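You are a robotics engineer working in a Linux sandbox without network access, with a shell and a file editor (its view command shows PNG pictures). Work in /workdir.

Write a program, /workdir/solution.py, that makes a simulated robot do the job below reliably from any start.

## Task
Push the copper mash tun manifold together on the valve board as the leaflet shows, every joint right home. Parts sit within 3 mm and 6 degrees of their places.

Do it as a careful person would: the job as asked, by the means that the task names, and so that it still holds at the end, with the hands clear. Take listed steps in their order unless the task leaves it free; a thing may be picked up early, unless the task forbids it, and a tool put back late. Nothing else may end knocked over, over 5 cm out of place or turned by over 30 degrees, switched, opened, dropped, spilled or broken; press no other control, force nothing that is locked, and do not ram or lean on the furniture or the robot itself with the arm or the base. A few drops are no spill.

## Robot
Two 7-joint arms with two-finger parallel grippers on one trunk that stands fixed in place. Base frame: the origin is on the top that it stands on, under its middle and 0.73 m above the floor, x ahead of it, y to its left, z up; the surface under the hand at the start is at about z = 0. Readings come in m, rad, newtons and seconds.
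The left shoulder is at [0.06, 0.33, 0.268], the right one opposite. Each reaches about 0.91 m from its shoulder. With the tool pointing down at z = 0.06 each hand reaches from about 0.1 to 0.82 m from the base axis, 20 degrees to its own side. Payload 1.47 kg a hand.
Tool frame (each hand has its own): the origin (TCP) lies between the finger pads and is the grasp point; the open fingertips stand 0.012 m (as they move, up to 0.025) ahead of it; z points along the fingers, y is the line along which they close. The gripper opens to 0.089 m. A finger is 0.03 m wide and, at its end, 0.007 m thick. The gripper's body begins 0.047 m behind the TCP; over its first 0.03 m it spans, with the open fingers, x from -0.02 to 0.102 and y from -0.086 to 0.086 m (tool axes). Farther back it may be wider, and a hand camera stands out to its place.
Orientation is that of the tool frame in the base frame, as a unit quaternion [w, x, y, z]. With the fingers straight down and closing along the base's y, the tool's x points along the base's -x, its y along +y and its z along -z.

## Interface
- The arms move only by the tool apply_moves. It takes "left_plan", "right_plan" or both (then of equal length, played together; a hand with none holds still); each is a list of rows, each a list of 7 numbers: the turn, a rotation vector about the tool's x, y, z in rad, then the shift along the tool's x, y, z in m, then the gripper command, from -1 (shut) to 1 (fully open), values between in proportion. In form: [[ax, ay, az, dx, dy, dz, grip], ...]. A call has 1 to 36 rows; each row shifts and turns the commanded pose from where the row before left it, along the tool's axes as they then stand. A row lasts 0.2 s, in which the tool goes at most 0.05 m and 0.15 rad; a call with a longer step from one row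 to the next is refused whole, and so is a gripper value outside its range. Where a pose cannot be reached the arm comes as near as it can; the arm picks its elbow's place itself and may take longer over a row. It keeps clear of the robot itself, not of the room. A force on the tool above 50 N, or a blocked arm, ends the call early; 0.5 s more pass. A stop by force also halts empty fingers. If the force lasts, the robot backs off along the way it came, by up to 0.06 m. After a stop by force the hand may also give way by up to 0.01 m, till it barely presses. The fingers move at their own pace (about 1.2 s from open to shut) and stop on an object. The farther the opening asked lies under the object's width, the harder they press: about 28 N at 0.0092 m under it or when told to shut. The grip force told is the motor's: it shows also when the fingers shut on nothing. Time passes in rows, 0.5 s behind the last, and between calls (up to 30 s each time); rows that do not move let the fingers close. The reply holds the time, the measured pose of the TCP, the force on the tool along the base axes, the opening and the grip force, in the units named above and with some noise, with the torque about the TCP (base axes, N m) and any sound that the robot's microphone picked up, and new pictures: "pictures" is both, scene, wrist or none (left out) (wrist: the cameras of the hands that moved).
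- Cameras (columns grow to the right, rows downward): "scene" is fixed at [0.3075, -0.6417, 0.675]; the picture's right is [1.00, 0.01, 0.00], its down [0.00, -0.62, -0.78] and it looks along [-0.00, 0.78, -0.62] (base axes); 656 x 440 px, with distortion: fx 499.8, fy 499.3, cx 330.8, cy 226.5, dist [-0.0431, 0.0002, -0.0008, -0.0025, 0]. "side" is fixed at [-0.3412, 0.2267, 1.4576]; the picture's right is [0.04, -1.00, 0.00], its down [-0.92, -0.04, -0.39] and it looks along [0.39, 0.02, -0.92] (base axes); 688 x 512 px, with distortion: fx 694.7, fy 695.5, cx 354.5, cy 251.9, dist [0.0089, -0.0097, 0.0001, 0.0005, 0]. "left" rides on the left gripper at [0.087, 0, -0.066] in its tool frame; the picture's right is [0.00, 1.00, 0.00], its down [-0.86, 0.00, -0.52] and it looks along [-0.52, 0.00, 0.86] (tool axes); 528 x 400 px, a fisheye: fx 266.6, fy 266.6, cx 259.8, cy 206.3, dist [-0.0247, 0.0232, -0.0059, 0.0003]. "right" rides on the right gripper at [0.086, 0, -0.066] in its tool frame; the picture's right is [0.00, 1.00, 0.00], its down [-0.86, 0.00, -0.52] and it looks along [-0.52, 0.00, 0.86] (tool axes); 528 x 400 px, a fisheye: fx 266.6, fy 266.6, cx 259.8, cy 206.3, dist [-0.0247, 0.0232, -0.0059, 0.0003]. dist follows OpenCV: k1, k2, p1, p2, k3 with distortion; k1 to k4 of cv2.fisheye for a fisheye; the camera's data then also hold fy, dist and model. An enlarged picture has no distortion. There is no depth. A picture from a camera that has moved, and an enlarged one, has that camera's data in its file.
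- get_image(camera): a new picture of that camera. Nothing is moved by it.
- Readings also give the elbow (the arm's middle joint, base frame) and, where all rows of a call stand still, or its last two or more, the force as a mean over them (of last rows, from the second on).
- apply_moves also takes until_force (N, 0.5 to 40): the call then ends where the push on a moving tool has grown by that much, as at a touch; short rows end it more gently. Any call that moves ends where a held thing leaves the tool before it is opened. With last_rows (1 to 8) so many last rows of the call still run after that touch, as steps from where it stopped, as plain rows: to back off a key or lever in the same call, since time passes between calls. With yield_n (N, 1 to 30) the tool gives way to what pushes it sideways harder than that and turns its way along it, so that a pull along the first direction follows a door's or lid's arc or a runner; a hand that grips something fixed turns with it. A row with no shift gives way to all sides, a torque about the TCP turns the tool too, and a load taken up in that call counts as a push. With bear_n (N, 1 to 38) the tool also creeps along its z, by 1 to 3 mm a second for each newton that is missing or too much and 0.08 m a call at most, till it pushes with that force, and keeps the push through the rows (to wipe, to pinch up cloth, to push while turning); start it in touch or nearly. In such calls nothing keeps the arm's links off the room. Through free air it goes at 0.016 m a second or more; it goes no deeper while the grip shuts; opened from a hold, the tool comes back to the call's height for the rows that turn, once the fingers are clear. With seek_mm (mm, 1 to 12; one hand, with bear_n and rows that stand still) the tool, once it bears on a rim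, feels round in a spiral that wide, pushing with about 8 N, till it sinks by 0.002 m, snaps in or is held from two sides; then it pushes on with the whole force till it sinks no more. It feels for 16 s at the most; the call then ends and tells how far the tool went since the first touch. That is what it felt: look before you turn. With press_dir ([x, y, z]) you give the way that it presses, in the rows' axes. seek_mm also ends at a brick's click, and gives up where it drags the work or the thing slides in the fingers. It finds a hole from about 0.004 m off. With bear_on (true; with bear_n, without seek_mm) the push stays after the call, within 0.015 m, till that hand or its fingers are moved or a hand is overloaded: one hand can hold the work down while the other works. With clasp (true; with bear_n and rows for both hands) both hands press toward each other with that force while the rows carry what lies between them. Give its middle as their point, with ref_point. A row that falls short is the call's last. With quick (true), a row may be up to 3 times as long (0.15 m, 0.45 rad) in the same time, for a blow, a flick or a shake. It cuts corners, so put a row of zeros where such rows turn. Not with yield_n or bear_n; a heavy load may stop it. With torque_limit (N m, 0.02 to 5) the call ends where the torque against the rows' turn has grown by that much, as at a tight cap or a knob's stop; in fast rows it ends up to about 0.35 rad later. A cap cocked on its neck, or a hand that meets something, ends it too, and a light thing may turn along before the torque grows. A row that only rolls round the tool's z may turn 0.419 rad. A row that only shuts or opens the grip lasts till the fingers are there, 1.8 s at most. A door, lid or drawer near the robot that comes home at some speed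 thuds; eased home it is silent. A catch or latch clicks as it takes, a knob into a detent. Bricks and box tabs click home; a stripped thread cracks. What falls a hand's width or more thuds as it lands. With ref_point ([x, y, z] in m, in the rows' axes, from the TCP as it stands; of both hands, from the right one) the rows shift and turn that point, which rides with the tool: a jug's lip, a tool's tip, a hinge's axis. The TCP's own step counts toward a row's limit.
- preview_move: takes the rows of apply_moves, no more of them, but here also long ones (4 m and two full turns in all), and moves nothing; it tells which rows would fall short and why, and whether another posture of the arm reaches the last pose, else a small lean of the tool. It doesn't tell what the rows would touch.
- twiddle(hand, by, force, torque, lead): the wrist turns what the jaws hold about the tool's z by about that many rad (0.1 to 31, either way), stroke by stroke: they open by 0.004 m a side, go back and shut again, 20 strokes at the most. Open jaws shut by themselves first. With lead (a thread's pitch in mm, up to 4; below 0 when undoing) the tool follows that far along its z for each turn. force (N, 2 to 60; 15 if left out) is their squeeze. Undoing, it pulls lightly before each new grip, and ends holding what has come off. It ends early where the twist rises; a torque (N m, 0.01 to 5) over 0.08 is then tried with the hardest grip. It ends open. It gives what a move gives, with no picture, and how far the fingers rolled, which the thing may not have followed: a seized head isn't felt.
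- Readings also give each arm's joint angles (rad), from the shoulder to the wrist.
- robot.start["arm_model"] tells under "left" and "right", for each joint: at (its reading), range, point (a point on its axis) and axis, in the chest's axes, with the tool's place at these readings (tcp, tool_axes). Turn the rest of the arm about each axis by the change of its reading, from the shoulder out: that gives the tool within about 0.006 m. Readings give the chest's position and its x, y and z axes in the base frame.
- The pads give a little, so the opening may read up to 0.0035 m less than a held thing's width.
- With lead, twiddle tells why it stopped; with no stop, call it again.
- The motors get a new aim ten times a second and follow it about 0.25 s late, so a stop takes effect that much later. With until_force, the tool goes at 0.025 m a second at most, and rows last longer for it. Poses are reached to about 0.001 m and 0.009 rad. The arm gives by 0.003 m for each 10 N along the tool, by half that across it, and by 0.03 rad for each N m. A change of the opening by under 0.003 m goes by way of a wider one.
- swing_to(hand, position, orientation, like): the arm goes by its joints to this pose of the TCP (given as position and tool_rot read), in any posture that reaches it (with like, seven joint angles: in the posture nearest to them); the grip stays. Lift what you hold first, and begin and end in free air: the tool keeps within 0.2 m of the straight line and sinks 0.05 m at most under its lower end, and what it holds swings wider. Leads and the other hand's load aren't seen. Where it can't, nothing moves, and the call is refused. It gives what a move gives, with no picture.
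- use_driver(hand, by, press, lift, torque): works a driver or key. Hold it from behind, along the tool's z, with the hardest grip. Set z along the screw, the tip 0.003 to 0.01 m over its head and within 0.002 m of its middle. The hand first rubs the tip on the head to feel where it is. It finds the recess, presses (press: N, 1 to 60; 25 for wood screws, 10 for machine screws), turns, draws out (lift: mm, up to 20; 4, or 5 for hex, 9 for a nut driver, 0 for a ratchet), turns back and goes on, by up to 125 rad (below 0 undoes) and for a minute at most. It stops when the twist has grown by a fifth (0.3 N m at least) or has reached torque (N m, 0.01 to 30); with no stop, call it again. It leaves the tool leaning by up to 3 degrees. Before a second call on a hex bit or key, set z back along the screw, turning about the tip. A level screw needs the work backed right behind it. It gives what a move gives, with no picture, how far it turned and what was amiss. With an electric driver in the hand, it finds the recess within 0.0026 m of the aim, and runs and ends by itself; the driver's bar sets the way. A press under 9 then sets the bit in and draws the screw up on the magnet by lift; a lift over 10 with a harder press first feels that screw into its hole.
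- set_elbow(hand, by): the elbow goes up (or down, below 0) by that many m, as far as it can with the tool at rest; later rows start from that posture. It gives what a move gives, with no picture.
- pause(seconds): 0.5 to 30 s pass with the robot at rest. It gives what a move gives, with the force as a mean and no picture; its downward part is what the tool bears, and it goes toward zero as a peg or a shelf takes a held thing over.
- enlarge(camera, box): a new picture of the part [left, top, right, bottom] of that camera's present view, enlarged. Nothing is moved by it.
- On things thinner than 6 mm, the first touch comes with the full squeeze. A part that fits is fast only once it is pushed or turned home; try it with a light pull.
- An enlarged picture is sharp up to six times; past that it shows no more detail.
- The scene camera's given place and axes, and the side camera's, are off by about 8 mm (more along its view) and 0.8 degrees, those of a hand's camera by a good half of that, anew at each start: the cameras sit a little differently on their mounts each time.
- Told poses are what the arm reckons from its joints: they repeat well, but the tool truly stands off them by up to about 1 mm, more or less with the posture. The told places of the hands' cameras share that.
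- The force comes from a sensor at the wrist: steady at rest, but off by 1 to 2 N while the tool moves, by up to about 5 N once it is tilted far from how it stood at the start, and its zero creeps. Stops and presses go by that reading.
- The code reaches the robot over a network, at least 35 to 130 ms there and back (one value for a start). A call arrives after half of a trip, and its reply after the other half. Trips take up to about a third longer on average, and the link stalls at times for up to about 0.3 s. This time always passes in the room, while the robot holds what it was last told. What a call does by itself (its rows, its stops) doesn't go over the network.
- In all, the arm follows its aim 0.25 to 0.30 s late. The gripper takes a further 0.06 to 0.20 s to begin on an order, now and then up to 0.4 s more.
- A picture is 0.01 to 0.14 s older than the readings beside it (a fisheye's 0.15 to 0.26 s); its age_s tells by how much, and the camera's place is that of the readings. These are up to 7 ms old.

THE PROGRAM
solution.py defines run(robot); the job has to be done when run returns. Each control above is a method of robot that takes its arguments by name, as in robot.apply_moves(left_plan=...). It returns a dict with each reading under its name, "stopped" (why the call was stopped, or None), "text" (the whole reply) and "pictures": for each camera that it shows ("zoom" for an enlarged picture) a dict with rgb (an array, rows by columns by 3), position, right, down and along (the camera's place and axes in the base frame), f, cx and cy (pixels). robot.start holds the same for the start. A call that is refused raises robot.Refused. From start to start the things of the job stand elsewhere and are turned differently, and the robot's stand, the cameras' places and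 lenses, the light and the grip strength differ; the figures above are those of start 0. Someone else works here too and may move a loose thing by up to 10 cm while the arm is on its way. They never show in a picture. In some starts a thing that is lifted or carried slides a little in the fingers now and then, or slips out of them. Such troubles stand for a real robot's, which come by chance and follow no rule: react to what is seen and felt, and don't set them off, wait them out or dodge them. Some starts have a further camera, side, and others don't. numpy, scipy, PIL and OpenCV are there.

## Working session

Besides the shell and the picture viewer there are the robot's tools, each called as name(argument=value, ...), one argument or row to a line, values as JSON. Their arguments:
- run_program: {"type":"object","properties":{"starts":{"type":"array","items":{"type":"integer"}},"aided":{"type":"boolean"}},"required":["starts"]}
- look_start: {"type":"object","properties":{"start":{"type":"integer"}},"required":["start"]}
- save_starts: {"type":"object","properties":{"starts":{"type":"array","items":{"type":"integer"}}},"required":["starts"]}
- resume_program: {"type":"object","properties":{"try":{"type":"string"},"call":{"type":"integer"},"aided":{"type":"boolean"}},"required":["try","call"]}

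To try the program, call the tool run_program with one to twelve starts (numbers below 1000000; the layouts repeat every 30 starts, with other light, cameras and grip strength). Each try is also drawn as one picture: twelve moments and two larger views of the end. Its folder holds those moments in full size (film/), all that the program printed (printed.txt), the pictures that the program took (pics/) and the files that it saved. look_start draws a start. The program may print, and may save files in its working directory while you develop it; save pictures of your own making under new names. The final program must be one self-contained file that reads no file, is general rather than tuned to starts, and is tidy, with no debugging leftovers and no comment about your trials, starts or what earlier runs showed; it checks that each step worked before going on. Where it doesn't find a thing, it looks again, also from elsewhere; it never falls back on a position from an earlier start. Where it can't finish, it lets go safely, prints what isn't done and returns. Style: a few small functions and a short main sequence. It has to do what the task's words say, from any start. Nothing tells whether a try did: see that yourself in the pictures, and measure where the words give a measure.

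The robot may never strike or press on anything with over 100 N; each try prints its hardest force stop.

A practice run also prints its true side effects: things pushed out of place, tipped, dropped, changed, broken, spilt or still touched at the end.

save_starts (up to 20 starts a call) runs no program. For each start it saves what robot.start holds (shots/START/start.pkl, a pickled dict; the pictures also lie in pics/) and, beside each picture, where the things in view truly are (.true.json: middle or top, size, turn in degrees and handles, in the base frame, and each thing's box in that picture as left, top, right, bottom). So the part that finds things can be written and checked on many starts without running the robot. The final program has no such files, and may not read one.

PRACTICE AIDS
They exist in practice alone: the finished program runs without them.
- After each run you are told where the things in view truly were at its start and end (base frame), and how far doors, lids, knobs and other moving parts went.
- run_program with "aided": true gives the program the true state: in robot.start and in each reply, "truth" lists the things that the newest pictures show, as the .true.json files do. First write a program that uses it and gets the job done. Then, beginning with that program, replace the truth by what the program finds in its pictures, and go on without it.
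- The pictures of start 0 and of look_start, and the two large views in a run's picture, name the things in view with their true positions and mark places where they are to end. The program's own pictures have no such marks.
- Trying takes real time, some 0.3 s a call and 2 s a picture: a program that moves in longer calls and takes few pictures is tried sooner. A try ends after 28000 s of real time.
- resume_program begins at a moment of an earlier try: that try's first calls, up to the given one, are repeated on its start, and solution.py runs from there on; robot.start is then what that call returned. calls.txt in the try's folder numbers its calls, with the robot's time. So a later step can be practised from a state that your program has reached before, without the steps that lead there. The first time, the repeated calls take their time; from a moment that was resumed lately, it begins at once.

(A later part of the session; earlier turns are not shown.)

View /tmp/m.png

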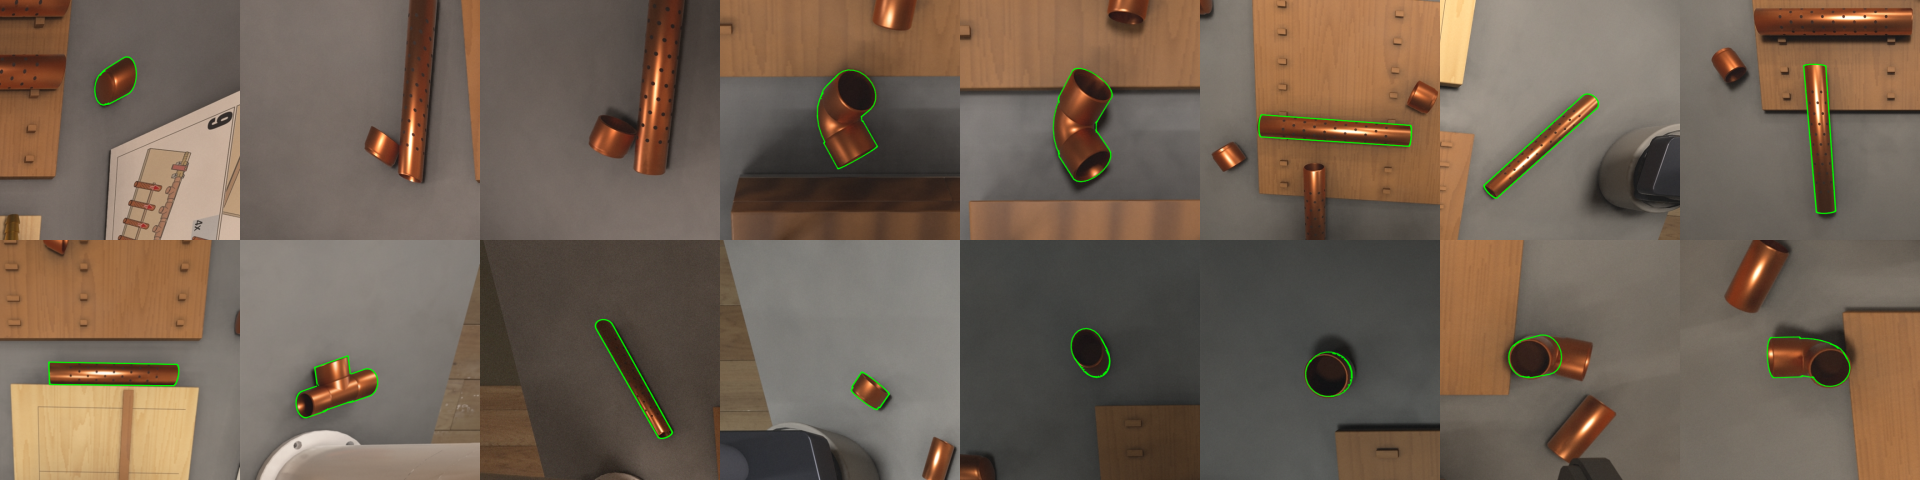

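```bash
cd /workdir && ls && ls src dev && wc -l src/*.py && cat src/00_head.py src/10_geometry.py src/15_shapes.py
```

```text
__pycache__
dev
pics
runs
shots
solution.py
src
start0
dev:
ba.py
c1.py
corr0L.npy
dbg.py
e1.py
e10.py
e11.py
e12.py
e13.py
e2.py
e3.py
e4.py
e5.py
e6.py
e7.py
e8.py
e9.py
geo.py
kin.py
lib0.py
lib1.py
m1.py
mk.sh
mont.py
off.py
sh.sh
t1.py
t10.py
t2.py
t3.py
t4.py
t5.py
t6.py
t7.py
t8.py
t9.py
truth.py

src:
00_head.py
10_geometry.py
15_shapes.py
20_camera.py
30_fit.py
40_arm.py
50_bench.py
   25 src/00_head.py
   68 src/10_geometry.py
  119 src/15_shapes.py
   94 src/20_camera.py
  194 src/30_fit.py
  153 src/40_arm.py
  153 src/50_bench.py
  806 total
"""Assemble the copper mash tun manifold on its valve board, in the leaflet's order.

The hand cameras find the board and the parts by fitting their shapes to edges. Each part is first
laid flat on the board, gripped afresh, measured against its joint and pushed home.
"""
from collections import namedtuple
from functools import cached_property
from itertools import product

import cv2
import numpy as np
from numpy.linalg import inv, norm
from scipy.spatial import ConvexHull
from scipy.spatial.transform import Rotation

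PIPE, SOCKET, WAIST = 0.011, 0.0133, 0.0124     # outer radii
SHOULDER, LEG = 0.014, 0.0308                   # from a fitting's middle to its sockets and their mouths
DEPTH = 0.0161                                  # of a joint that is home
AXIS = 0.0135                                   # height of the manifold's axes over the board
PITCH = 0.075                                   # between two branches
BOARD_TOP = 0.0175
FULL_OPENING = 0.089
HOVER = 0.145                                   # height of the TCP between two places
X, Y, UP = np.eye(3)


# ---------------------------------------------------------------- geometry

def turn(vector):
    """Rotation matrix of a rotation vector."""
    return cv2.Rodrigues(np.asarray(vector, float))[0]


def angles(rotation):
    """Rotation vector of a rotation matrix."""
    return Rotation.from_matrix(rotation).as_rotvec()


def pose(place=(0, 0, 0), rotation=np.eye(3)):
    T = np.eye(4)
    T[:3, :3], T[:3, 3] = rotation, place
    return T


def flat(x=0.0, y=0.0, z=0.0, yaw=0.0):
    return pose((x, y, z), turn(yaw * UP))


def hand_pose(place, heading, lean=0.0):
    """Fingers down, closing level, camera toward the heading; a positive lean lifts the camera."""
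    return pose(place, turn(heading * UP) @ turn(np.pi * X) @ turn(lean * Y))


def shifted(T, by):
    return pose(T[:3, 3] + by, T[:3, :3])


def at_height(T, z):
    return shifted(T, (z - T[2, 3]) * UP)


def between(A, B, share):
    twist = angles(B[:3, :3] @ A[:3, :3].T)
    return pose(A[:3, 3] + share * (B[:3, 3] - A[:3, 3]), turn(share * twist) @ A[:3, :3])


def placed(T, points):
    return np.asarray(points, float) @ T[:3, :3].T + T[:3, 3]


def heading_of(T):
    return np.arctan2(T[1, 0], T[0, 0])


def apart(A, B):
    return norm(A[:3, 3] - B[:3, 3])


def angle_between(A, B):
    return norm(angles(A[:3, :3].T @ B[:3, :3]))


def unit(vectors):
    return vectors / (norm(vectors, axis=-1, keepdims=True) + 1e-12)


def grid(*ranges):
    return np.stack(np.meshgrid(*ranges, indexing='ij'), -1).reshape(-1, len(ranges)).astype(float)


def circle(count):
    return np.arange(count) * 2 * np.pi / count


# ---------------------------------------------------------------- shapes
# A shape is a list of convex solids, each given by its corner points. A part's x axis points
# toward the joint that it is pushed onto; the board's points along the main line to the valve.

def ring(middle, axis, radius):
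    side, around = unit(np.cross(axis, UP + 1e-6 * Y)), circle(24)[:, None]
    return middle + radius * (np.cos(around) * side + np.sin(around) * np.cross(side, axis))


def tube(axis, start, end, radius):
    return np.vstack([ring(at * axis, axis, radius) for at in (start, end)])


BEND = np.vstack([ring(SHOULDER * (1 - np.array([np.sin(a), np.cos(a), 1])), np.cos(a) * X - np.sin(a) * Y, WAIST)
                  for a in circle(24)[:7]])
PARTS = {
    'tee': [tube(axis, SHOULDER, LEG, SOCKET) for axis in (X, -X, Y)]
    + [tube(X, -SHOULDER, SHOULDER, WAIST), tube(Y, 0, SHOULDER, WAIST)],
    'elbow': [tube(X, SHOULDER, LEG, SOCKET), tube(Y, SHOULDER, LEG, SOCKET), BEND],
    'short pipe': [tube(X, -0.0228, 0.0228, PIPE)],
    'drilled pipe': [tube(X, -0.0748, 0.0748, PIPE)],
    'stop end': [tube(X, -0.007, 0.0108, SOCKET), tube(X, -0.0108, -0.007, WAIST)],
}
FITTINGS = ('tee', 'elbow')
SHEET_TOP = np.array([0.15, 0, 0.26])
SHAPES = {
    **PARTS,
    'board': [grid((-0.249, 0.1398), (-0.0318, 0.191), (-1e-4, 0))],
    'slab': [grid((-0.249, 0.1398), (-0.0318, 0.191), (-0.1, 0))],
    'strip': [grid((-0.246, 0.021), (0.1017, 0.1138), (-0.01, 0.0025))],
    'stub': [tube(X, LEG - DEPTH, 0.052, PIPE)],
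    'valve': [grid((0.052, 0.137), (-0.025, 0.025), (0, 0.033)), grid((0.073, 0.094), (-0.013, 0.067), (0.03, 0.04))],
    'leaflet': [np.vstack([grid((0, 0.17), (-0.212, 0.212), (0,)), grid((0, 0.02), (-0.212, 0.212), (0,)) + SHEET_TOP])],
    'arm base': [tube(UP, 0, 0.008, 0.063), tube(UP, 0, 0.2, 0.048), tube(UP, 0.17, 0.33, 0.07)],
    'trunk': [tube(UP, 0, 0.09, 0.052), grid((-0.2, 0.01), (-0.04, 0.04), (0, 0.8))],
    'table': [grid((-2, 2), (-2, 2), (-1, 0))],
    'wall': [grid((0, 1), (-2, 2), (0, 2))],
}
FACES = {kind: [np.unique(ConvexHull(solid).equations.round(6), axis=0) for solid in solids]
         for kind, solids in SHAPES.items()}
CORNERS = {kind: np.vstack(solids) for kind, solids in SHAPES.items()}
SPAN = {kind: norm(corners, axis=1).max() for kind, corners in CORNERS.items()}


class Thing:
    def __init__(self, kind, T):
        self.kind, self.T = kind, T

    @property
    def place(self):
        return self.T[:3, 3]

    @property
    def tilt(self):
        """How far a part is from lying flat."""
        return np.arccos(min(abs(self.T[2, 2]), 1)) if self.kind in FITTINGS else np.arcsin(min(abs(self.T[2, 0]), 1))

    def solids(self):
        return [placed(self.T, solid) for solid in SHAPES[self.kind]]

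    def right_side_up(self):
        """Of the poses that a part's symmetry makes alike, take the one whose z points upward."""
        x, y, z = self.T[:3, :3].T
        if self.kind not in FITTINGS:
            y = unit(np.cross(UP + 1e-6 * Y, x))
        elif z[2] < 0:
            x, y = (-x, y) if self.kind == 'tee' else (y, x)
        self.T = pose(self.place, np.column_stack([x, y, np.cross(x, y)]))


def solids_of(things):
    return [solid for thing in things for solid in thing.solids()]


def room(balls, things):
    """The least distance of balls (rows of x, y, z, radius) from the things."""
    least = 0.03
    for thing in things:
        local = (balls[:, :3] - thing.place) @ thing.T[:3, :3]
        near = norm(local, axis=1) - balls[:, 3] < SPAN[thing.kind] + least
        for faces in FACES[thing.kind] if near.any() else ():
            least = min(least, np.min((local[near] @ faces[:, :3].T + faces[:, 3]).max(1) - balls[near, 3]))
    return least


def fingertip(opening):
    """How far the fingertips stand ahead of the TCP."""
    return 0.025 - 0.013 * (max(opening - 0.018, 0) / 0.071) ** 2


def hand_solids(opening):
    """Fingers, knuckles and body in the tool's frame, as they hide things from the hand's camera."""
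    y, z = opening / 2, fingertip(opening)
    finger = np.vstack([grid((-0.015, 0.015), (y, y + 0.007), (z,)),
                        grid((-0.015, 0.015), (y, y + 0.013), (z - 0.015, z - 0.05))])
    knuckle = np.vstack([grid((-0.014, 0.014), (y - 0.004, y + 0.02), (z - 0.045,)),
                         grid((-0.01, 0.01), (0.02, y + 0.042), (-0.055, -0.075)),
                         grid((-0.01, 0.01), (0.02, 0.055), (-0.105,))])
    body = np.vstack([grid((-0.021, 0.021), (-0.05, 0.05), (-0.062,)), grid((-0.036, 0.036), (-0.05, 0.05), (-0.11,))])
    return [finger, finger * (1, -1, 1), knuckle, knuckle * (1, -1, 1), body]


def hand_balls(T, opening):
    """Balls that fill the fingers, the gripper, its camera and the wrist at a pose."""
    y, z, across = opening / 2, fingertip(opening), np.linspace(-0.015, 0.015, 7)
    side = np.vstack([grid(across, (y, y + 0.007), (z, z - 0.005, z - 0.01, z - 0.015), (0,)),
                      grid(across, (y, y + 0.013), (z - 0.02, z - 0.03, z - 0.04), (0,)),
                      (0, y + 0.008, z - 0.055, 0.016), (0, y + 0.026, -0.065, 0.017), (0, 0.03, -0.095, 0.028)])
    balls = np.vstack([side, side * (1, -1, 1, 1), (0.087, 0, -0.066, 0.02), (0.06, 0, -0.09, 0.018),
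                       (-0.03, 0, -0.105, 0.027), grid((0,), (0,), (-0.11, -0.15, -0.2, -0.25), (0.046,))])
    return np.column_stack([placed(T, balls[:, :3]), balls[:, 3]])


def part_balls(kind, T):
    corners = CORNERS[kind][::3]
    points = placed(T, np.vstack([corners * (share, 1, 1) for share in (1, 0.75, 0.5, 0.25, 0)]))
    return np.column_stack([points, np.zeros(len(points))])
```

```bash
cd /workdir && cat src/20_camera.py src/30_fit.py
```

```text
# ---------------------------------------------------------------- pictures

class View:
    """One picture with its camera's geometry, corrected by how the camera truly sits on its mount."""

    def __init__(self, picture, mount, hand=()):
        axes = np.column_stack([picture['right'], picture['down'], picture['along']])
        self.told = pose(picture['position'], Rotation.from_matrix(axes).as_matrix())
        self.rgb, self.focal, self.hand = picture['rgb'], picture['f'], list(hand)
        self.middle = np.array([picture['cx'], picture['cy']])
        self.bend = np.r_[picture['dist'][::-1], 1] if picture.get('model') == 'fisheye' else None
        self.correct(mount)

    def correct(self, mount):
        T = self.told @ pose(mount[:3], turn(mount[3:]))
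        self.eye, self.axes = T[:3, 3], T[:3, :3]

    def pixels(self, points):
        seen = (points - self.eye) @ self.axes
        if self.bend is None:
            return self.middle + self.focal * seen[..., :2] / np.maximum(seen[..., 2:], 1e-3)
        angle = np.arctan2(norm(seen[..., :2], axis=-1, keepdims=True), seen[..., 2:])
        return self.middle + self.focal * unit(seen[..., :2]) * angle * np.polyval(self.bend, angle ** 2)

    def sample(self, image, points, outside=0):
        """The image's values at a 2-D array of points in space."""
        return cv2.remap(image, self.pixels(points).astype(np.float32), None, cv2.INTER_LINEAR,
                         borderValue=(outside,) * 4)

    @cached_property
    def logs(self):
        return np.log(np.maximum(cv2.GaussianBlur(self.rgb.astype(np.float32), (0, 0), 0.9) - 10, 4))

    @cached_property
    def redness(self):
        """log(red / green): highest on copper, middling on wood, lowest on the table; blind to shadows."""
        return self.logs[..., 0] - self.logs[..., 1]

    @cached_property
    def brightness(self):
        return cv2.GaussianBlur(self.rgb.astype(np.float32) @ np.float32([0.3, 0.59, 0.11]), (0, 0), 0.6)

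    @cached_property
    def blind(self):
        """Mask of the pixels that tell nothing: the hand's own fingers and the picture's rim."""
        dark = cv2.dilate((self.rgb.max(2) < 4).astype(np.uint8), np.ones((15, 15), np.uint8))
        fingers = cv2.dilate(self.cover(self.hand), np.ones((7, 7), np.uint8))
        return np.pad((fingers | dark * (self.bend is not None))[4:-4, 4:-4], 4, constant_values=1)

    def cover(self, solids):
        """Mask of the pixels that the solids cover."""
        mask = np.zeros(self.rgb.shape[:2], np.uint8)
        for solid in solids:
            hull = cv2.convexHull(np.clip(16 * self.pixels(solid), -1e5, 1e5).astype(np.int32))
            cv2.fillConvexPoly(mask, hull, 1, shift=4)
        return mask

    def outline(self, solids, others, spacing):
        """Points on the silhouette of the solids that no solid hides, with their outward image normals."""
        points, normals = [], []
        for solid in solids:
            corners = solid[cv2.convexHull(self.pixels(solid).astype(np.float32), returnPoints=False).ravel()]
            sides = np.roll(corners, -1, 0) - corners
            ends = np.cumsum(norm(sides, axis=1))
            along = np.arange(spacing / 2, ends[-1], spacing)
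            side = np.searchsorted(ends, along)
            points.append(corners[side] + sides[side] + unit(sides[side]) * (along - ends[side])[:, None])
            tangent = self.pixels(points[-1] + 1e-4 * unit(sides[side])) - self.pixels(points[-1])
            normals.append(unit(tangent)[:, ::-1] * (1, -1))
        points, normals = np.vstack(points), np.vstack(normals)
        x, y = np.round(self.pixels(points) + 2.5 * normals).astype(int).T
        hidden = self.cover(solids + others) | self.blind
        free = hidden[np.clip(y, 0, len(hidden) - 1), np.clip(x, 0, hidden.shape[1] - 1)] == 0
        return points[free], normals[free]

    def edges(self, points, normals, reach, copper):
        """Across each outline point the likeliest edge: its pixel and how clear it is, from 0 to 1.

        Colour tells the edge of copper from that of a shadow, but only brightness is sharp.
        """
        count = int(max(2, reach * self.focal / norm(points.mean(0) - self.eye))) + 4
        offsets = np.arange(-count, count + 1.0)
        spots = (self.pixels(points)[:, None] + normals[:, None] * offsets[:, None]).astype(np.float32)
        light, red = (cv2.remap(image, spots, None, cv2.INTER_LINEAR, borderMode=cv2.BORDER_REPLICATE)
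                      for image in (self.brightness, self.redness))
        dimming = (light[:, 2:-4] - light[:, 4:-2]) / (light[:, :-6] + light[:, 6:] + 20)
        paling = np.clip((red[:, :-6] - red[:, 6:] - 0.03) / 0.1, 0, None)
        score = np.tanh(0.6 * paling) * (abs(dimming) + 0.012) if copper else dimming
        near = 1 - 0.5 * (offsets[4:-4] / offsets[-4]) ** 2
        rows, best = np.arange(len(score)), np.argmax(np.cbrt(score[:, 1:-1]) * near, 1) + 1
        before, top, after = (score[rows, best + i] for i in (-1, 0, 1))
        fine = np.clip(0.5 * (after - before) / np.maximum(2 * top - before - after, 1e-6), -1, 1)
        return spots[rows, best + 3] + normals * fine[:, None], np.clip(paling[rows, best] if copper else top / 0.06, 0, 1)

# ---------------------------------------------------------------- fitting shapes to pictures

PLANAR, SPATIAL = (1e-2, 1e-2, 1e-6, 1e-6, 1e-6, 1e-1), (1e-2, 1e-2, 3e-3, 3e-2, 3e-2, 1e-1)


def nudged(T, change):
    return pose(T[:3, 3] + change[:3], turn(change[3:6]) @ T[:3, :3])


def refine(thing, views, freedom, others=(), reaches=(4, 3, 2, 1.2, 0.8), mount=None):
    """Slide a thing onto the edges in the views, and the camera's mount too where one is given.

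    Tells for each view how many metres of the outline lie on an edge, and how many are in sight.
    """
    board = thing.kind == 'board'
    spacing = 0.005 if board else 0.0012
    others = solids_of(other for other in others if apart(other.T, thing.T) < SPAN[other.kind] + SPAN[thing.kind] + 0.02)
    slack = np.r_[freedom, () if mount is None else (1e-2,) * 3 + (2e-2,) * 3]
    for reach in np.array(reaches) / 1000:
        slopes, misses, heights, owner = [np.zeros((0, len(slack)))], [()], [()], [()]
        for number, view in enumerate(views):
            points, normals = view.outline(thing.solids(), others, spacing)
            if board:
                facing = np.sum((view.pixels(points - (0, 0, 0.005)) - view.pixels(points)) * normals, 1) < 0
                points, normals = points[facing], normals[facing]
            if len(points) < 5:
                continue
            found, height = view.edges(points, normals, reach, copper=not board)
            metric = normals * norm(points - view.eye, axis=1, keepdims=True) / view.focal
            motions = [np.broadcast_to(axis, points.shape) for axis in np.eye(3)]
            motions += [np.cross(axis, points - thing.T[:3, 3]) for axis in np.eye(3)]
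            motions += [-axis for axis in view.axes.T] + [np.cross(points - view.eye, axis) for axis in view.axes.T]
            here = view.pixels(points)
            slopes.append(np.column_stack([np.sum((view.pixels(points + 1e-5 * motion) - here) * metric, 1) / 1e-5
                                           for motion in motions[:len(slack)]]))
            misses.append(np.sum((found - here) * metric, 1))
            heights.append(height)
            owner.append([number] * len(points))
        J, miss, height, owner = (np.concatenate(each) for each in (slopes, misses, heights, owner))
        change = np.zeros(len(slack))
        for width in (1, 0.5, 0.25):
            weight = height / (1 + ((miss - J @ change) / (width * reach)) ** 2) ** 2 / 1e-6
            change = np.linalg.solve(J.T * weight @ J + np.diag(slack ** -2), J.T * weight @ miss)
        thing.T = nudged(thing.T, change)
        if mount is not None:
            mount += change[6:]
            for view in views:
                view.correct(mount)
    good = height * np.exp(-((miss - J @ change) / 0.0007) ** 2)
    return spacing * np.array([[good[owner == i].sum(), np.sum(owner == i)] for i in range(len(views))])


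def confirmed(thing, view, others, freedom=PLANAR, reaches=(4, 3, 2, 1.2, 0.8)):
    """Move a thing onto its outline in a view, unless the view does not bear it out."""
    trial = Thing(thing.kind, thing.T)
    good, seen = refine(trial, [view], freedom, [other for other in others if other is not thing], reaches)[0]
    if good > max(0.55 * seen, 0.025):
        thing.T = trial.T
    return thing.T is trial.T


def plane(middle, half_x, half_y, cell):
    """A level sheet of points round a middle; rows run along x."""
    xs, ys = (np.arange(-round(half / cell), round(half / cell) + 1) * cell for half in (half_x, half_y))
    return (grid(xs, ys, [0]) + middle).reshape(len(xs), len(ys), 3)


def disc(width):
    return cv2.getStructuringElement(cv2.MORPH_ELLIPSE, (int(width) // 2 * 2 + 1,) * 2)


def colours(view, sheet):
    """Redness and yellowness on a sheet of points, both counted from the table's grey, and where they are known."""
    logs, known = view.sample(view.logs, sheet), view.sample(view.blind, sheet, 1) == 0
    red, yellow = logs[..., 0] - logs[..., 1], logs[..., 1] - logs[..., 2]
    grey = known & (yellow <= np.percentile(yellow[known], 35)) if known.any() else ~known
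    return red - np.median(red[grey]), yellow - np.median(yellow[grey]), known


def copper(view, sheet, others):
    """From 1 where a small red thing stands out from its ground to -1 where none does; 0 where hidden."""
    cell = sheet[1, 0, 0] - sheet[0, 0, 0]
    red, known = view.sample(view.redness, sheet), view.sample(view.blind, sheet, 1) == 0
    taken = cv2.dilate(view.sample(view.cover(solids_of(others)), sheet), disc(0.006 / cell)) > 0
    red = cv2.morphologyEx(np.where(known & ~taken, red, -1).astype(np.float32), cv2.MORPH_CLOSE, disc(0.008 / cell))
    ground = cv2.morphologyEx(np.where(known & ~taken, red, 2).astype(np.float32), cv2.MORPH_ERODE, disc(0.05 / cell))
    ground = cv2.dilate(np.where(ground < 2, ground, -1), disc(0.05 / cell))
    return np.clip((red - ground - 0.16) / 0.05, -1, 1) * (known & ~taken)


def search(kind, rotations, views, maps, sheet, allowed=True):
    """For each rotation the shape at its best place on the maps and the share of it that matches; best first."""
    middle, cell = sheet.mean((0, 1)), sheet[1, 0, 0] - sheet[0, 0, 0]
    half, results = int(1.2 * SPAN[kind] / cell) + 3, []
    for R in rotations:
        solids, match, area = [solid @ R.T for solid in SHAPES[kind]], 0, 0
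        for view, evidence in zip(views, maps):
            ray, stencil = middle - view.eye, np.zeros((2 * half + 1,) * 2, np.float32)
            for solid in solids:
                corners = (solid[:, :2] - np.outer(solid[:, 2], ray[:2] / ray[2])) / cell + half
                cv2.fillConvexPoly(stencil, cv2.convexHull((16 * corners[:, ::-1]).astype(np.int32)), 1, shift=4)
            match += cv2.filter2D(evidence, -1, 2 * stencil - cv2.dilate(stencil, disc(5)), borderType=cv2.BORDER_CONSTANT)
            area += stencil.sum()
        best = np.unravel_index((match * allowed).argmax(), match.shape)
        results.append((match[best], match[best] / area, Thing(kind, pose(sheet[best], R))))
    return [result[1:] for result in sorted(results, key=lambda result: -result[0])]


def rests(kind, odd):
    """Rotations in which a part may be met: lying flat or, if odd, leaning and standing."""
    if kind == 'drilled pipe':
        return [] if odd else [turn(yaw * UP) for yaw in circle(90)[:45]]
    hinges = [turn(a * UP) @ X for a in circle(8)] if kind in FITTINGS else [Y, -Y]
    tips = [turn(angle * hinge) for hinge in hinges for angle in circle(12)[1:4]] if odd else [np.eye(3)]
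    return [turn(yaw * UP) @ tip for tip in tips for yaw in circle(18 if odd else 24)]


def recognise(views, point, reach, others):
    """The part near a point whose outline the pictures bear out best, or None."""
    sheet = plane(point, reach + 0.09, reach + 0.09, 0.002)
    maps, allowed = [copper(view, sheet, others) for view in views], norm(sheet - point, axis=2) < reach
    if np.sum(allowed & (sum(maps) > 0)) < 10:
        return None
    best, merit, share = None, 0.01, 0
    for odd, kind in product((False, True), PARTS):
        if odd and share > 0.8:
            break
        for match, part in search(kind, rests(kind, odd), views, maps, sheet, allowed)[:6]:
            good, seen = refine(part, views, SPATIAL, others).sum(0) if match > 0.45 else (0, 0)
            if -0.015 < part.place[2] < 0.07 and 2.3 * good - 1.3 * seen > merit:
                best, merit, share = part, 2.3 * good - 1.3 * seen, good / seen
    if best:
        best.right_side_up()
        best.quality = share
    return best


def copper_spots(view, others):
    """Middles and lengths of the copper-coloured patches under the camera that nothing known explains."""
    sheet = plane((0.33, view.eye[1], 0.017), 0.39, 0.33, 0.002)
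    red = colours(view, sheet)[0]
    mask = cv2.morphologyEx((copper(view, sheet, others) > 0).astype(np.uint8), cv2.MORPH_OPEN, disc(5))
    count, labels = cv2.connectedComponents(mask)
    spots = []
    for patch in (labels == i for i in range(1, count)):
        low, high = sheet[patch].min(0), sheet[patch].max(0)
        if patch.sum() > 60 and np.percentile(red[patch], 80) > 0.45 and abs((low + high)[1] / 2 - view.eye[1]) < 0.23:
            spots.append(((low + high) / 2, norm(high - low)))
    return sorted(spots, key=lambda spot: -spot[1])


def vanished(part, view):
    """Whether the camera has a clear sight of a part's place and there is no copper in it."""
    mask = view.cover(part.solids()) > 0
    if abs(part.place[1] - view.eye[1]) > 0.17 or not mask.any() or view.blind[mask].any():
        return False
    return np.percentile(view.redness[mask], 70) - np.percentile(view.redness[view.blind == 0], 15) < 0.45


def find_board(views):
    """The pale yellow board; its red valve handle tells which way round it lies."""
    sheet = plane((0.33, 0, BOARD_TOP), 0.33, 0.75, 0.005)
    seen = [colours(view, sheet) for view in views]
    wood = sum(np.where((yellow > 0.15) & (red < 0.24), 1, -1) * known for red, yellow, known in seen)
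    spins = [turn(yaw * UP) for yaw in circle(120)[:60]]
    match, board = search('board', spins, views[:1], [np.clip(wood, -1, 1).astype(np.float32)], sheet)[0]
    if match < 0.45:
        return None
    handle = plane((0.084, 0.03, 0.04), 0.02, 0.03, 0.004)
    ways = [board.T, board.T @ flat(*2 * CORNERS['board'].mean(0)[:2], 0, np.pi)]
    board.T = max(ways, key=lambda T: max(np.percentile(view.sample(view.redness, placed(T, handle)), 90) for view in views))
    return board


def find_leaflet(views, near):
    """The white sheet that leans on its stand behind a point, by the fall of light across its border."""
    def border(margin):
        foot = grid((-margin / 0.3,), np.linspace(-0.2, 0.2, 12))
        sides = grid(np.linspace(0.05, 0.9, 10), (-0.211 - margin, 0.211 + margin))
        return np.vstack([foot, sides]) @ [SHEET_TOP, Y]

    best = np.array([near[0] + 0.2, near[1], 0])
    for step, count in ((0.016, 8), (0.005, 3)):
        steps = np.arange(-count, count + 1) * step
        trials = [flat(x, y, 0, yaw) for x, y, yaw in best + grid(steps, steps, 4 * steps[abs(steps) < 0.06])]
        inner, outer = (np.array([placed(T, border(margin)) for T in trials]) for margin in (-0.7 * step, 0.7 * step))
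        score = 0
        for view in views:
            known = (view.sample(view.blind, inner, 1) | view.sample(view.blind, outer, 1)) == 0
            score += np.sum(known * np.clip((view.sample(view.logs, inner) - view.sample(view.logs, outer))[..., 2], -0.2, 0.4), 1)
        T = trials[np.argmax(score)]
        best = np.array([*T[:2, 3], heading_of(T)])
    return Thing('leaflet', T)
```

```bash
cd /workdir && cat src/40_arm.py src/50_bench.py
```

```text
# ---------------------------------------------------------------- arms

class Trouble(Exception):
    """A step did not work; the caller looks again and tries another way."""


class Arm:
    """One arm: its kinematics, its last readings, its motions and its hand camera."""

    def __init__(self, robot, name):
        model, chest = robot.start['arm_model'][name], np.array(robot.start['chest position'])
        self.robot, self.name, self.mount, self.grip = robot, name, np.zeros(6), 1.0
        self.rest, self.limits = np.array(model['at']), np.array(model['range'])
        self.pivots, self.spindles = np.array(model['point']) + chest, np.array(model['axis'])
        self.tool = pose(np.array(model['tcp']) + chest, np.array(model['tool_axes']).T)
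        self.base, self.side = self.pivots[0] * (1, 1, 0), np.sign(self.pivots[0, 1])
        self.read(robot.start)
        self.aim, self.cargo, self.still = self.now, None, True
        self.fisheye = View(robot.start['pictures'][name], self.mount)
        self.lens = inv(self.now) @ self.fisheye.told

    def read(self, reply):
        w, x, y, z = reply[self.name + '_tool_rot']
        self.now = pose(reply[self.name + '_position'], Rotation.from_quat([x, y, z, w]).as_matrix())
        self.joints = np.array(reply[self.name + '_joint angles'])
        self.force, self.gap = np.array(reply[self.name + '_ft_force']), reply[self.name + '_finger_gap']
        return reply

    def distance(self, point):
        return norm((point - self.base)[:2])

    def forward(self, joints):
        R, t = np.eye(3), np.zeros(3)
        pivots, spindles = np.empty((7, 3)), np.empty((7, 3))
        for i in range(7):
            pivots[i], spindles[i] = R @ self.pivots[i] + t, R @ self.spindles[i]
            R = R @ turn(self.spindles[i] * (joints[i] - self.rest[i]))
            t = pivots[i] - R @ self.pivots[i]
        return pose(t, R) @ self.tool, pivots, spindles

    def solve(self, T, joints):
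        """Joint angles for a pose, near the given ones and with the same swivel; None if out of reach."""
        joints = np.array(joints, float)
        for _ in range(20):
            now, pivots, spindles = self.forward(joints)
            miss = np.r_[T[:3, 3] - now[:3, 3], 0.3 * cv2.Rodrigues(T[:3, :3] @ now[:3, :3].T)[0].ravel()]
            if np.abs(miss).max() < 5e-4:
                joints[6] = (joints[6] + np.pi) % (2 * np.pi) - np.pi
                spare = np.minimum(joints - self.limits[:, 0], self.limits[:, 1] - joints)
                return joints if spare.min() > 0.06 and spare[6] > 0.2 and joints[3] > 0.75 else None
            J = np.vstack([np.cross(spindles, now[:3, 3] - pivots).T, 0.3 * spindles.T])
            J[:, 2] = 0
            step = J.T @ np.linalg.solve(J @ J.T + 1e-4 * np.eye(6), miss)
            joints += step / max(1, np.abs(step).max() / 0.5)
        return None

    def posture(self, *poses):
        """An elbow-up posture for the first pose from which the others are reached too, or None."""
        wrist = placed(poses[0], -0.25 * UP) - self.pivots[0]
        if not 0.1 < norm(wrist) < 0.8:
            return None
        azimuth, sense = np.arctan2(wrist[1], wrist[0]), np.sign(self.spindles[0, 2])
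        roll = (sense * (azimuth - heading_of(poses[0])) + np.pi) % (2 * np.pi) - np.pi
        path = [np.array([sense * azimuth, 0.3, 0, 2.1, 0, 0.7, roll])]
        for T in poses:
            path.append(self.solve(T, path[-1]))
            if path[-1] is None or (len(path) > 2 and np.abs(path[-1] - path[-2]).max() > 1.2):
                return None
        return path[1]

    def route(self, *poses):
        """Closely spaced poses that lead through the given ones as the joints allow, or None."""
        path, joints = [self.aim], self.joints
        for T in poses:
            goal, start = self.posture(T), path[-1]
            if goal is None:
                return None
            count = int(np.abs(goal - joints).max() / 0.13) + 1
            for share in np.arange(1, count) / count:
                height = start[2, 3] + share * (T[2, 3] - start[2, 3])
                path.append(at_height(self.forward(joints + share * (goal - joints))[0], height))
            path.append(T)
            joints = goal
        return path[1:]

    def rows(self, poses, step):
        rows, last = [], self.aim
        for T in poses:
            twist, shift = angles(last[:3, :3].T @ T[:3, :3]), last[:3, :3].T @ (T[:3, 3] - last[:3, 3])
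            count = int(max(1, np.ceil(norm(shift) / step), np.ceil(norm(twist) / min(0.148, 40 * step))))
            rows += [[*(twist / count), *(turn(twist * i / count).T @ shift / count), self.grip] for i in range(count)]
            last = T
        return np.array(rows).tolist()

    def move(self, *poses, step=0.048, **options):
        """Straight moves through the poses. Tells whether they were ended early."""
        rows, self.still = self.rows(poses, step), False
        for i in range(0, len(rows), 36):
            if self.read(self.robot.apply_moves(**{self.name + '_plan': rows[i:i + 36]}, **options))['stopped']:
                self.aim = self.now
                return True
        self.aim = between(poses[-1], self.now, 0.3)
        return False

    def creep(self, *poses, step=0.002, **options):
        """A slow move, reckoned from the measured pose so that what the arm lags is made good."""
        self.aim = self.now
        return self.move(*poses, step=step, **options)

    def swing(self, T):
        """Go by the joints; this also clears whatever the commanded pose has run ahead."""
        x, y, z, w = Rotation.from_matrix(T[:3, :3]).as_quat()
        joints = self.posture(T)
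        try:
            self.read(self.robot.swing_to(hand=self.name, position=T[:3, 3].tolist(), orientation=[w, x, y, z],
                                          like=(self.joints if joints is None else joints).tolist()))
        except self.robot.Refused:
            return False
        self.aim, self.still = self.now, False
        return self.is_at(T)

    def is_at(self, T):
        return apart(self.now, T) < 0.005 and angle_between(self.now, T) < 0.04

    def jaws(self, width):
        self.grip = float(np.clip(2 * width / FULL_OPENING - 1, -1, 1))
        self.read(self.robot.apply_moves(**{self.name + '_plan': [[0.0] * 6 + [self.grip]]}))

    def settle(self):
        """Pictures are older than the readings, so the arm has to have stood still for a moment."""
        if not self.still:
            self.read(self.robot.pause(seconds=0.5))
        self.still = True

    def view(self, picture):
        return View(picture, self.mount, [placed(self.now, solid) for solid in hand_solids(self.gap)])

    def look(self):
        self.settle()
        return self.view(self.robot.get_image(camera=self.name)['pictures'][self.name])

    def zoom(self, point, size):
        """An enlargement of the hand camera's view, about so many metres wide around a point."""
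        self.settle()
        whole = self.fisheye
        whole.told = self.now @ self.lens
        whole.correct(self.mount)
        half = np.clip(0.5 * size * whole.focal / norm(point - whole.eye), 44, 190)
        middle = np.clip(whole.pixels(point), half, np.array(whole.rgb.shape[1::-1]) - half)
        box = np.r_[middle - half, middle + half].astype(int).tolist()
        return self.view(self.robot.enlarge(camera=self.name, box=box)['pictures']['zoom'])


# ---------------------------------------------------------------- the bench

Step = namedtuple('Step', 'kind seat host')
STEPS = [Step(kind, flat(-PITCH * i / 2, 0, AXIS), i - 1) for i, kind in enumerate(['tee', 'short pipe'] * 3 + ['elbow'])]
STEPS += [Step('drilled pipe', flat(-PITCH * i, 0.0895, AXIS, -np.pi / 2), 2 * i) for i in range(4)]
STEPS += [Step('stop end', flat(-PITCH * i, 0.159, AXIS, -np.pi / 2), 7 + i) for i in range(4)]


class Bench:
    """What is known of the room, and the moves through free air that keep clear of it."""

    def __init__(self, robot):
        self.arms = [Arm(robot, 'left'), Arm(robot, 'right')]
        self.board, self.leaflet, self.loose, self.fitted, self.misses = None, None, [], {}, []

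    def on_board(self, kind, z=0.0):
        return Thing(kind, self.board.T @ flat(z=z))

    def in_sight(self, *without):
        """The known things that can hide a part or pass for one."""
        things = [self.leaflet, self.on_board('valve'), self.on_board('stub', AXIS), *self.loose, *self.fitted.values()]
        return [thing for thing in things if thing not in without]

    def furniture(self):
        """The tall things. Nothing is known of the room behind the farthest thing that was seen."""
        things = [Thing('trunk', pose()), *(Thing('arm base', pose(arm.base)) for arm in self.arms)]
        if self.leaflet:
            back = max([self.leaflet.place[0] + 0.2] + [part.place[0] + 0.09 for part in self.loose])
            things += [self.leaflet, Thing('wall', flat(back))]
        return things

    def obstacles(self, *without):
        return self.furniture() + self.in_sight(self.leaflet, *without) + [self.on_board('slab'), self.on_board('strip')]

    def clearance(self, arm, T, things):
        balls = hand_balls(T, arm.gap)
        if arm.cargo:
            balls = np.vstack([balls, part_balls(arm.cargo.kind, T @ arm.cargo.T)])
        return room(balls, things)

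    def centre(self):
        return placed(self.board.T, CORNERS['board'].mean(0))

    def travel(self, arm, goal):
        """Bring a hand to a pose in free air, after the other one has made room."""
        other = self.arms[arm is self.arms[0]]
        berth = hand_pose((0.33, other.side * max(0.42, other.side * self.centre()[1] + 0.33 if self.board else 0), 0.38), 0)
        if apart(other.now, berth) > 0.01:
            self.fly(other, berth)
        self.fly(arm, goal)

    def fly(self, arm, goal):
        if arm.aim[2, 3] < min(HOVER, goal[2, 3]) - 0.01:
            self.check_hold(arm, arm.move(at_height(arm.aim, min(HOVER, goal[2, 3]))))
        things, ends = self.furniture(), sorted([arm.aim, goal], key=lambda T: -T[0, 3])
        margin = min(0.02, *(self.clearance(arm, T, things) - 0.003 for T in ends))
        detours = [[hand_pose((0.34, T[1, 3], z), heading_of(S))] for z, T, S in product((HOVER + 0.02, 0.34), ends, ends)]
        for detour in [[]] + detours + [[at_height(T, 0.34) for T in (arm.aim, goal)]]:
            path = arm.route(*detour, goal)
            if path and all(self.clearance(arm, T, things) > margin for T in path):
                self.check_hold(arm, arm.move(*path))
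                if arm.is_at(goal) or arm.swing(goal):
                    return
                arm.swing(arm.now)
                break
        raise Trouble(f'the {arm.name} hand cannot get there')

    def check_hold(self, arm, stopped):
        if stopped:
            raise Trouble('a move was cut short')

    def station(self, eye, heading, arm=None):
        """Put a hand's camera at a place, looking down. Gives the arm, or None if it cannot be done."""
        arm = arm or min(self.arms, key=lambda arm: arm.distance(eye))
        for swerve, lean in product((0, 0.5, -0.5), (0.27, 0.55, 0)):
            T = hand_pose((0, 0, 0), heading + swerve, lean)
            T = shifted(T, eye - (T @ arm.lens)[:3, 3])
            if arm.posture(T) is not None and self.clearance(arm, T, self.furniture()) > 0.025:
                try:
                    self.travel(arm, T)
                    return arm
                except Trouble:
                    continue
        return None

    def find_board(self):
        for x, y in ((0.32, 0.16), (0.28, 0.3), (0.38, 0.1)):
            views = [arm.look() for arm in self.arms if self.station((x, arm.side * y, 0.45), -arm.side * np.pi / 2, arm)]
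            self.board = find_board(views) if views else None
            if self.board:
                refine(self.board, views, PLANAR, reaches=(12, 10, 8))
                self.leaflet = find_leaflet(views, self.centre())
                return
        raise Trouble('the valve board is not in sight')

    def calibrate(self, arm):
        """Learn how a hand's camera sits on its mount, from the board's edges as seen from six places."""
        middle = self.centre() * (1, 0, 0) + Y * arm.side * np.clip(arm.side * self.centre()[1], -0.05, 0.35)
        views = []
        for (dy, z), swerve in zip(((0.17, 0.42), (0.1, 0.25), (0, 0.35), (0, 0.24), (-0.08, 0.27), (-0.14, 0.4)), (-2, -1.3, -0.5, 0.4, 1.2, 1.9)):
            heading = np.arctan2(middle[1] + dy * arm.side - arm.base[1], 0.27) - swerve * arm.side
            if self.station(middle + (0.04 * np.cos(heading), dy * arm.side, z), heading, arm):
                views.append(arm.look())
        refine(self.board, views, PLANAR, self.in_sight(), (12, 10, 8, 6, 4, 3, 2, 2, 1.5, 1.5), arm.mount)

    def scan(self, x, y):
        """Bring the list of loose parts up to date for a band across the table."""
        arm = min(self.arms, key=lambda arm: abs(y - arm.base[1]))
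        if not self.station(np.array([x, y, 0.4]), np.copysign(np.pi / 2, y - arm.base[1]), arm):
            return
        view = arm.look()
        self.loose = [part for part in self.loose if not vanished(part, view)]
        for middle, length in copper_spots(view, self.in_sight()):
            close = arm.zoom(middle, length + 0.07)
            while len(self.loose) < 20 and (part := recognise([close], middle, 0.01 + length / 2, self.in_sight())):
                self.loose.append(part)

    def survey(self, x=0.33, shift=0.0):
        for offset in (0.1, 0.3, 0.5, -0.1, -0.3, -0.5):
            self.scan(x, self.centre()[1] + offset + shift)

    def hover_over(self, point):
        """Bring an open hand to where its camera has a close look at a point; gives the arm and a second such pose."""
        options = []
        for arm, heading, lean in product(self.arms, circle(12), (0, 0.3, 0.6)):
            T = hand_pose(point, heading, lean)
            T = T @ flat(z=(HOVER + 0.01 - point[2]) / T[2, 2])
            change = angle_between(arm.now, T) * (apart(arm.now, T) < 0.1)
            options.append((lean + 0.1 * change + 2 * abs(arm.distance(T[:3, 3]) - 0.33), arm, T))
        for _, arm, T in sorted(options, key=lambda option: option[0]):
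            for second in (T @ flat(y=0.06), T @ flat(y=-0.06)):
                if all(self.clearance(arm, S, self.furniture()) > 0.015 for S in (T, second)) and arm.posture(T, second) is not None:
                    self.travel(arm, T)
                    return arm, second
        raise Trouble('no camera gets near enough')

    def examine(self, part):
        """Recognise a loose part afresh from two close views; where it has gone, look round for it."""
        arm, second = self.hover_over(part.place)
        size = 2 * SPAN[part.kind] + 0.05
        views = [arm.zoom(part.place, size)]
        arm.move(second)
        views.append(arm.zoom(part.place, size))
        self.loose.remove(part)
        found = recognise(views, part.place * (1, 1, 0) + UP * np.clip(part.place[2], 0.014, 0.04), 0.035, self.in_sight())
        if found:
            self.loose.append(found)
        if not found or found.kind != part.kind:
            self.scan(0.33, part.place[1])
            raise Trouble(f'the {part.kind} is no longer where it was')
        return found
```

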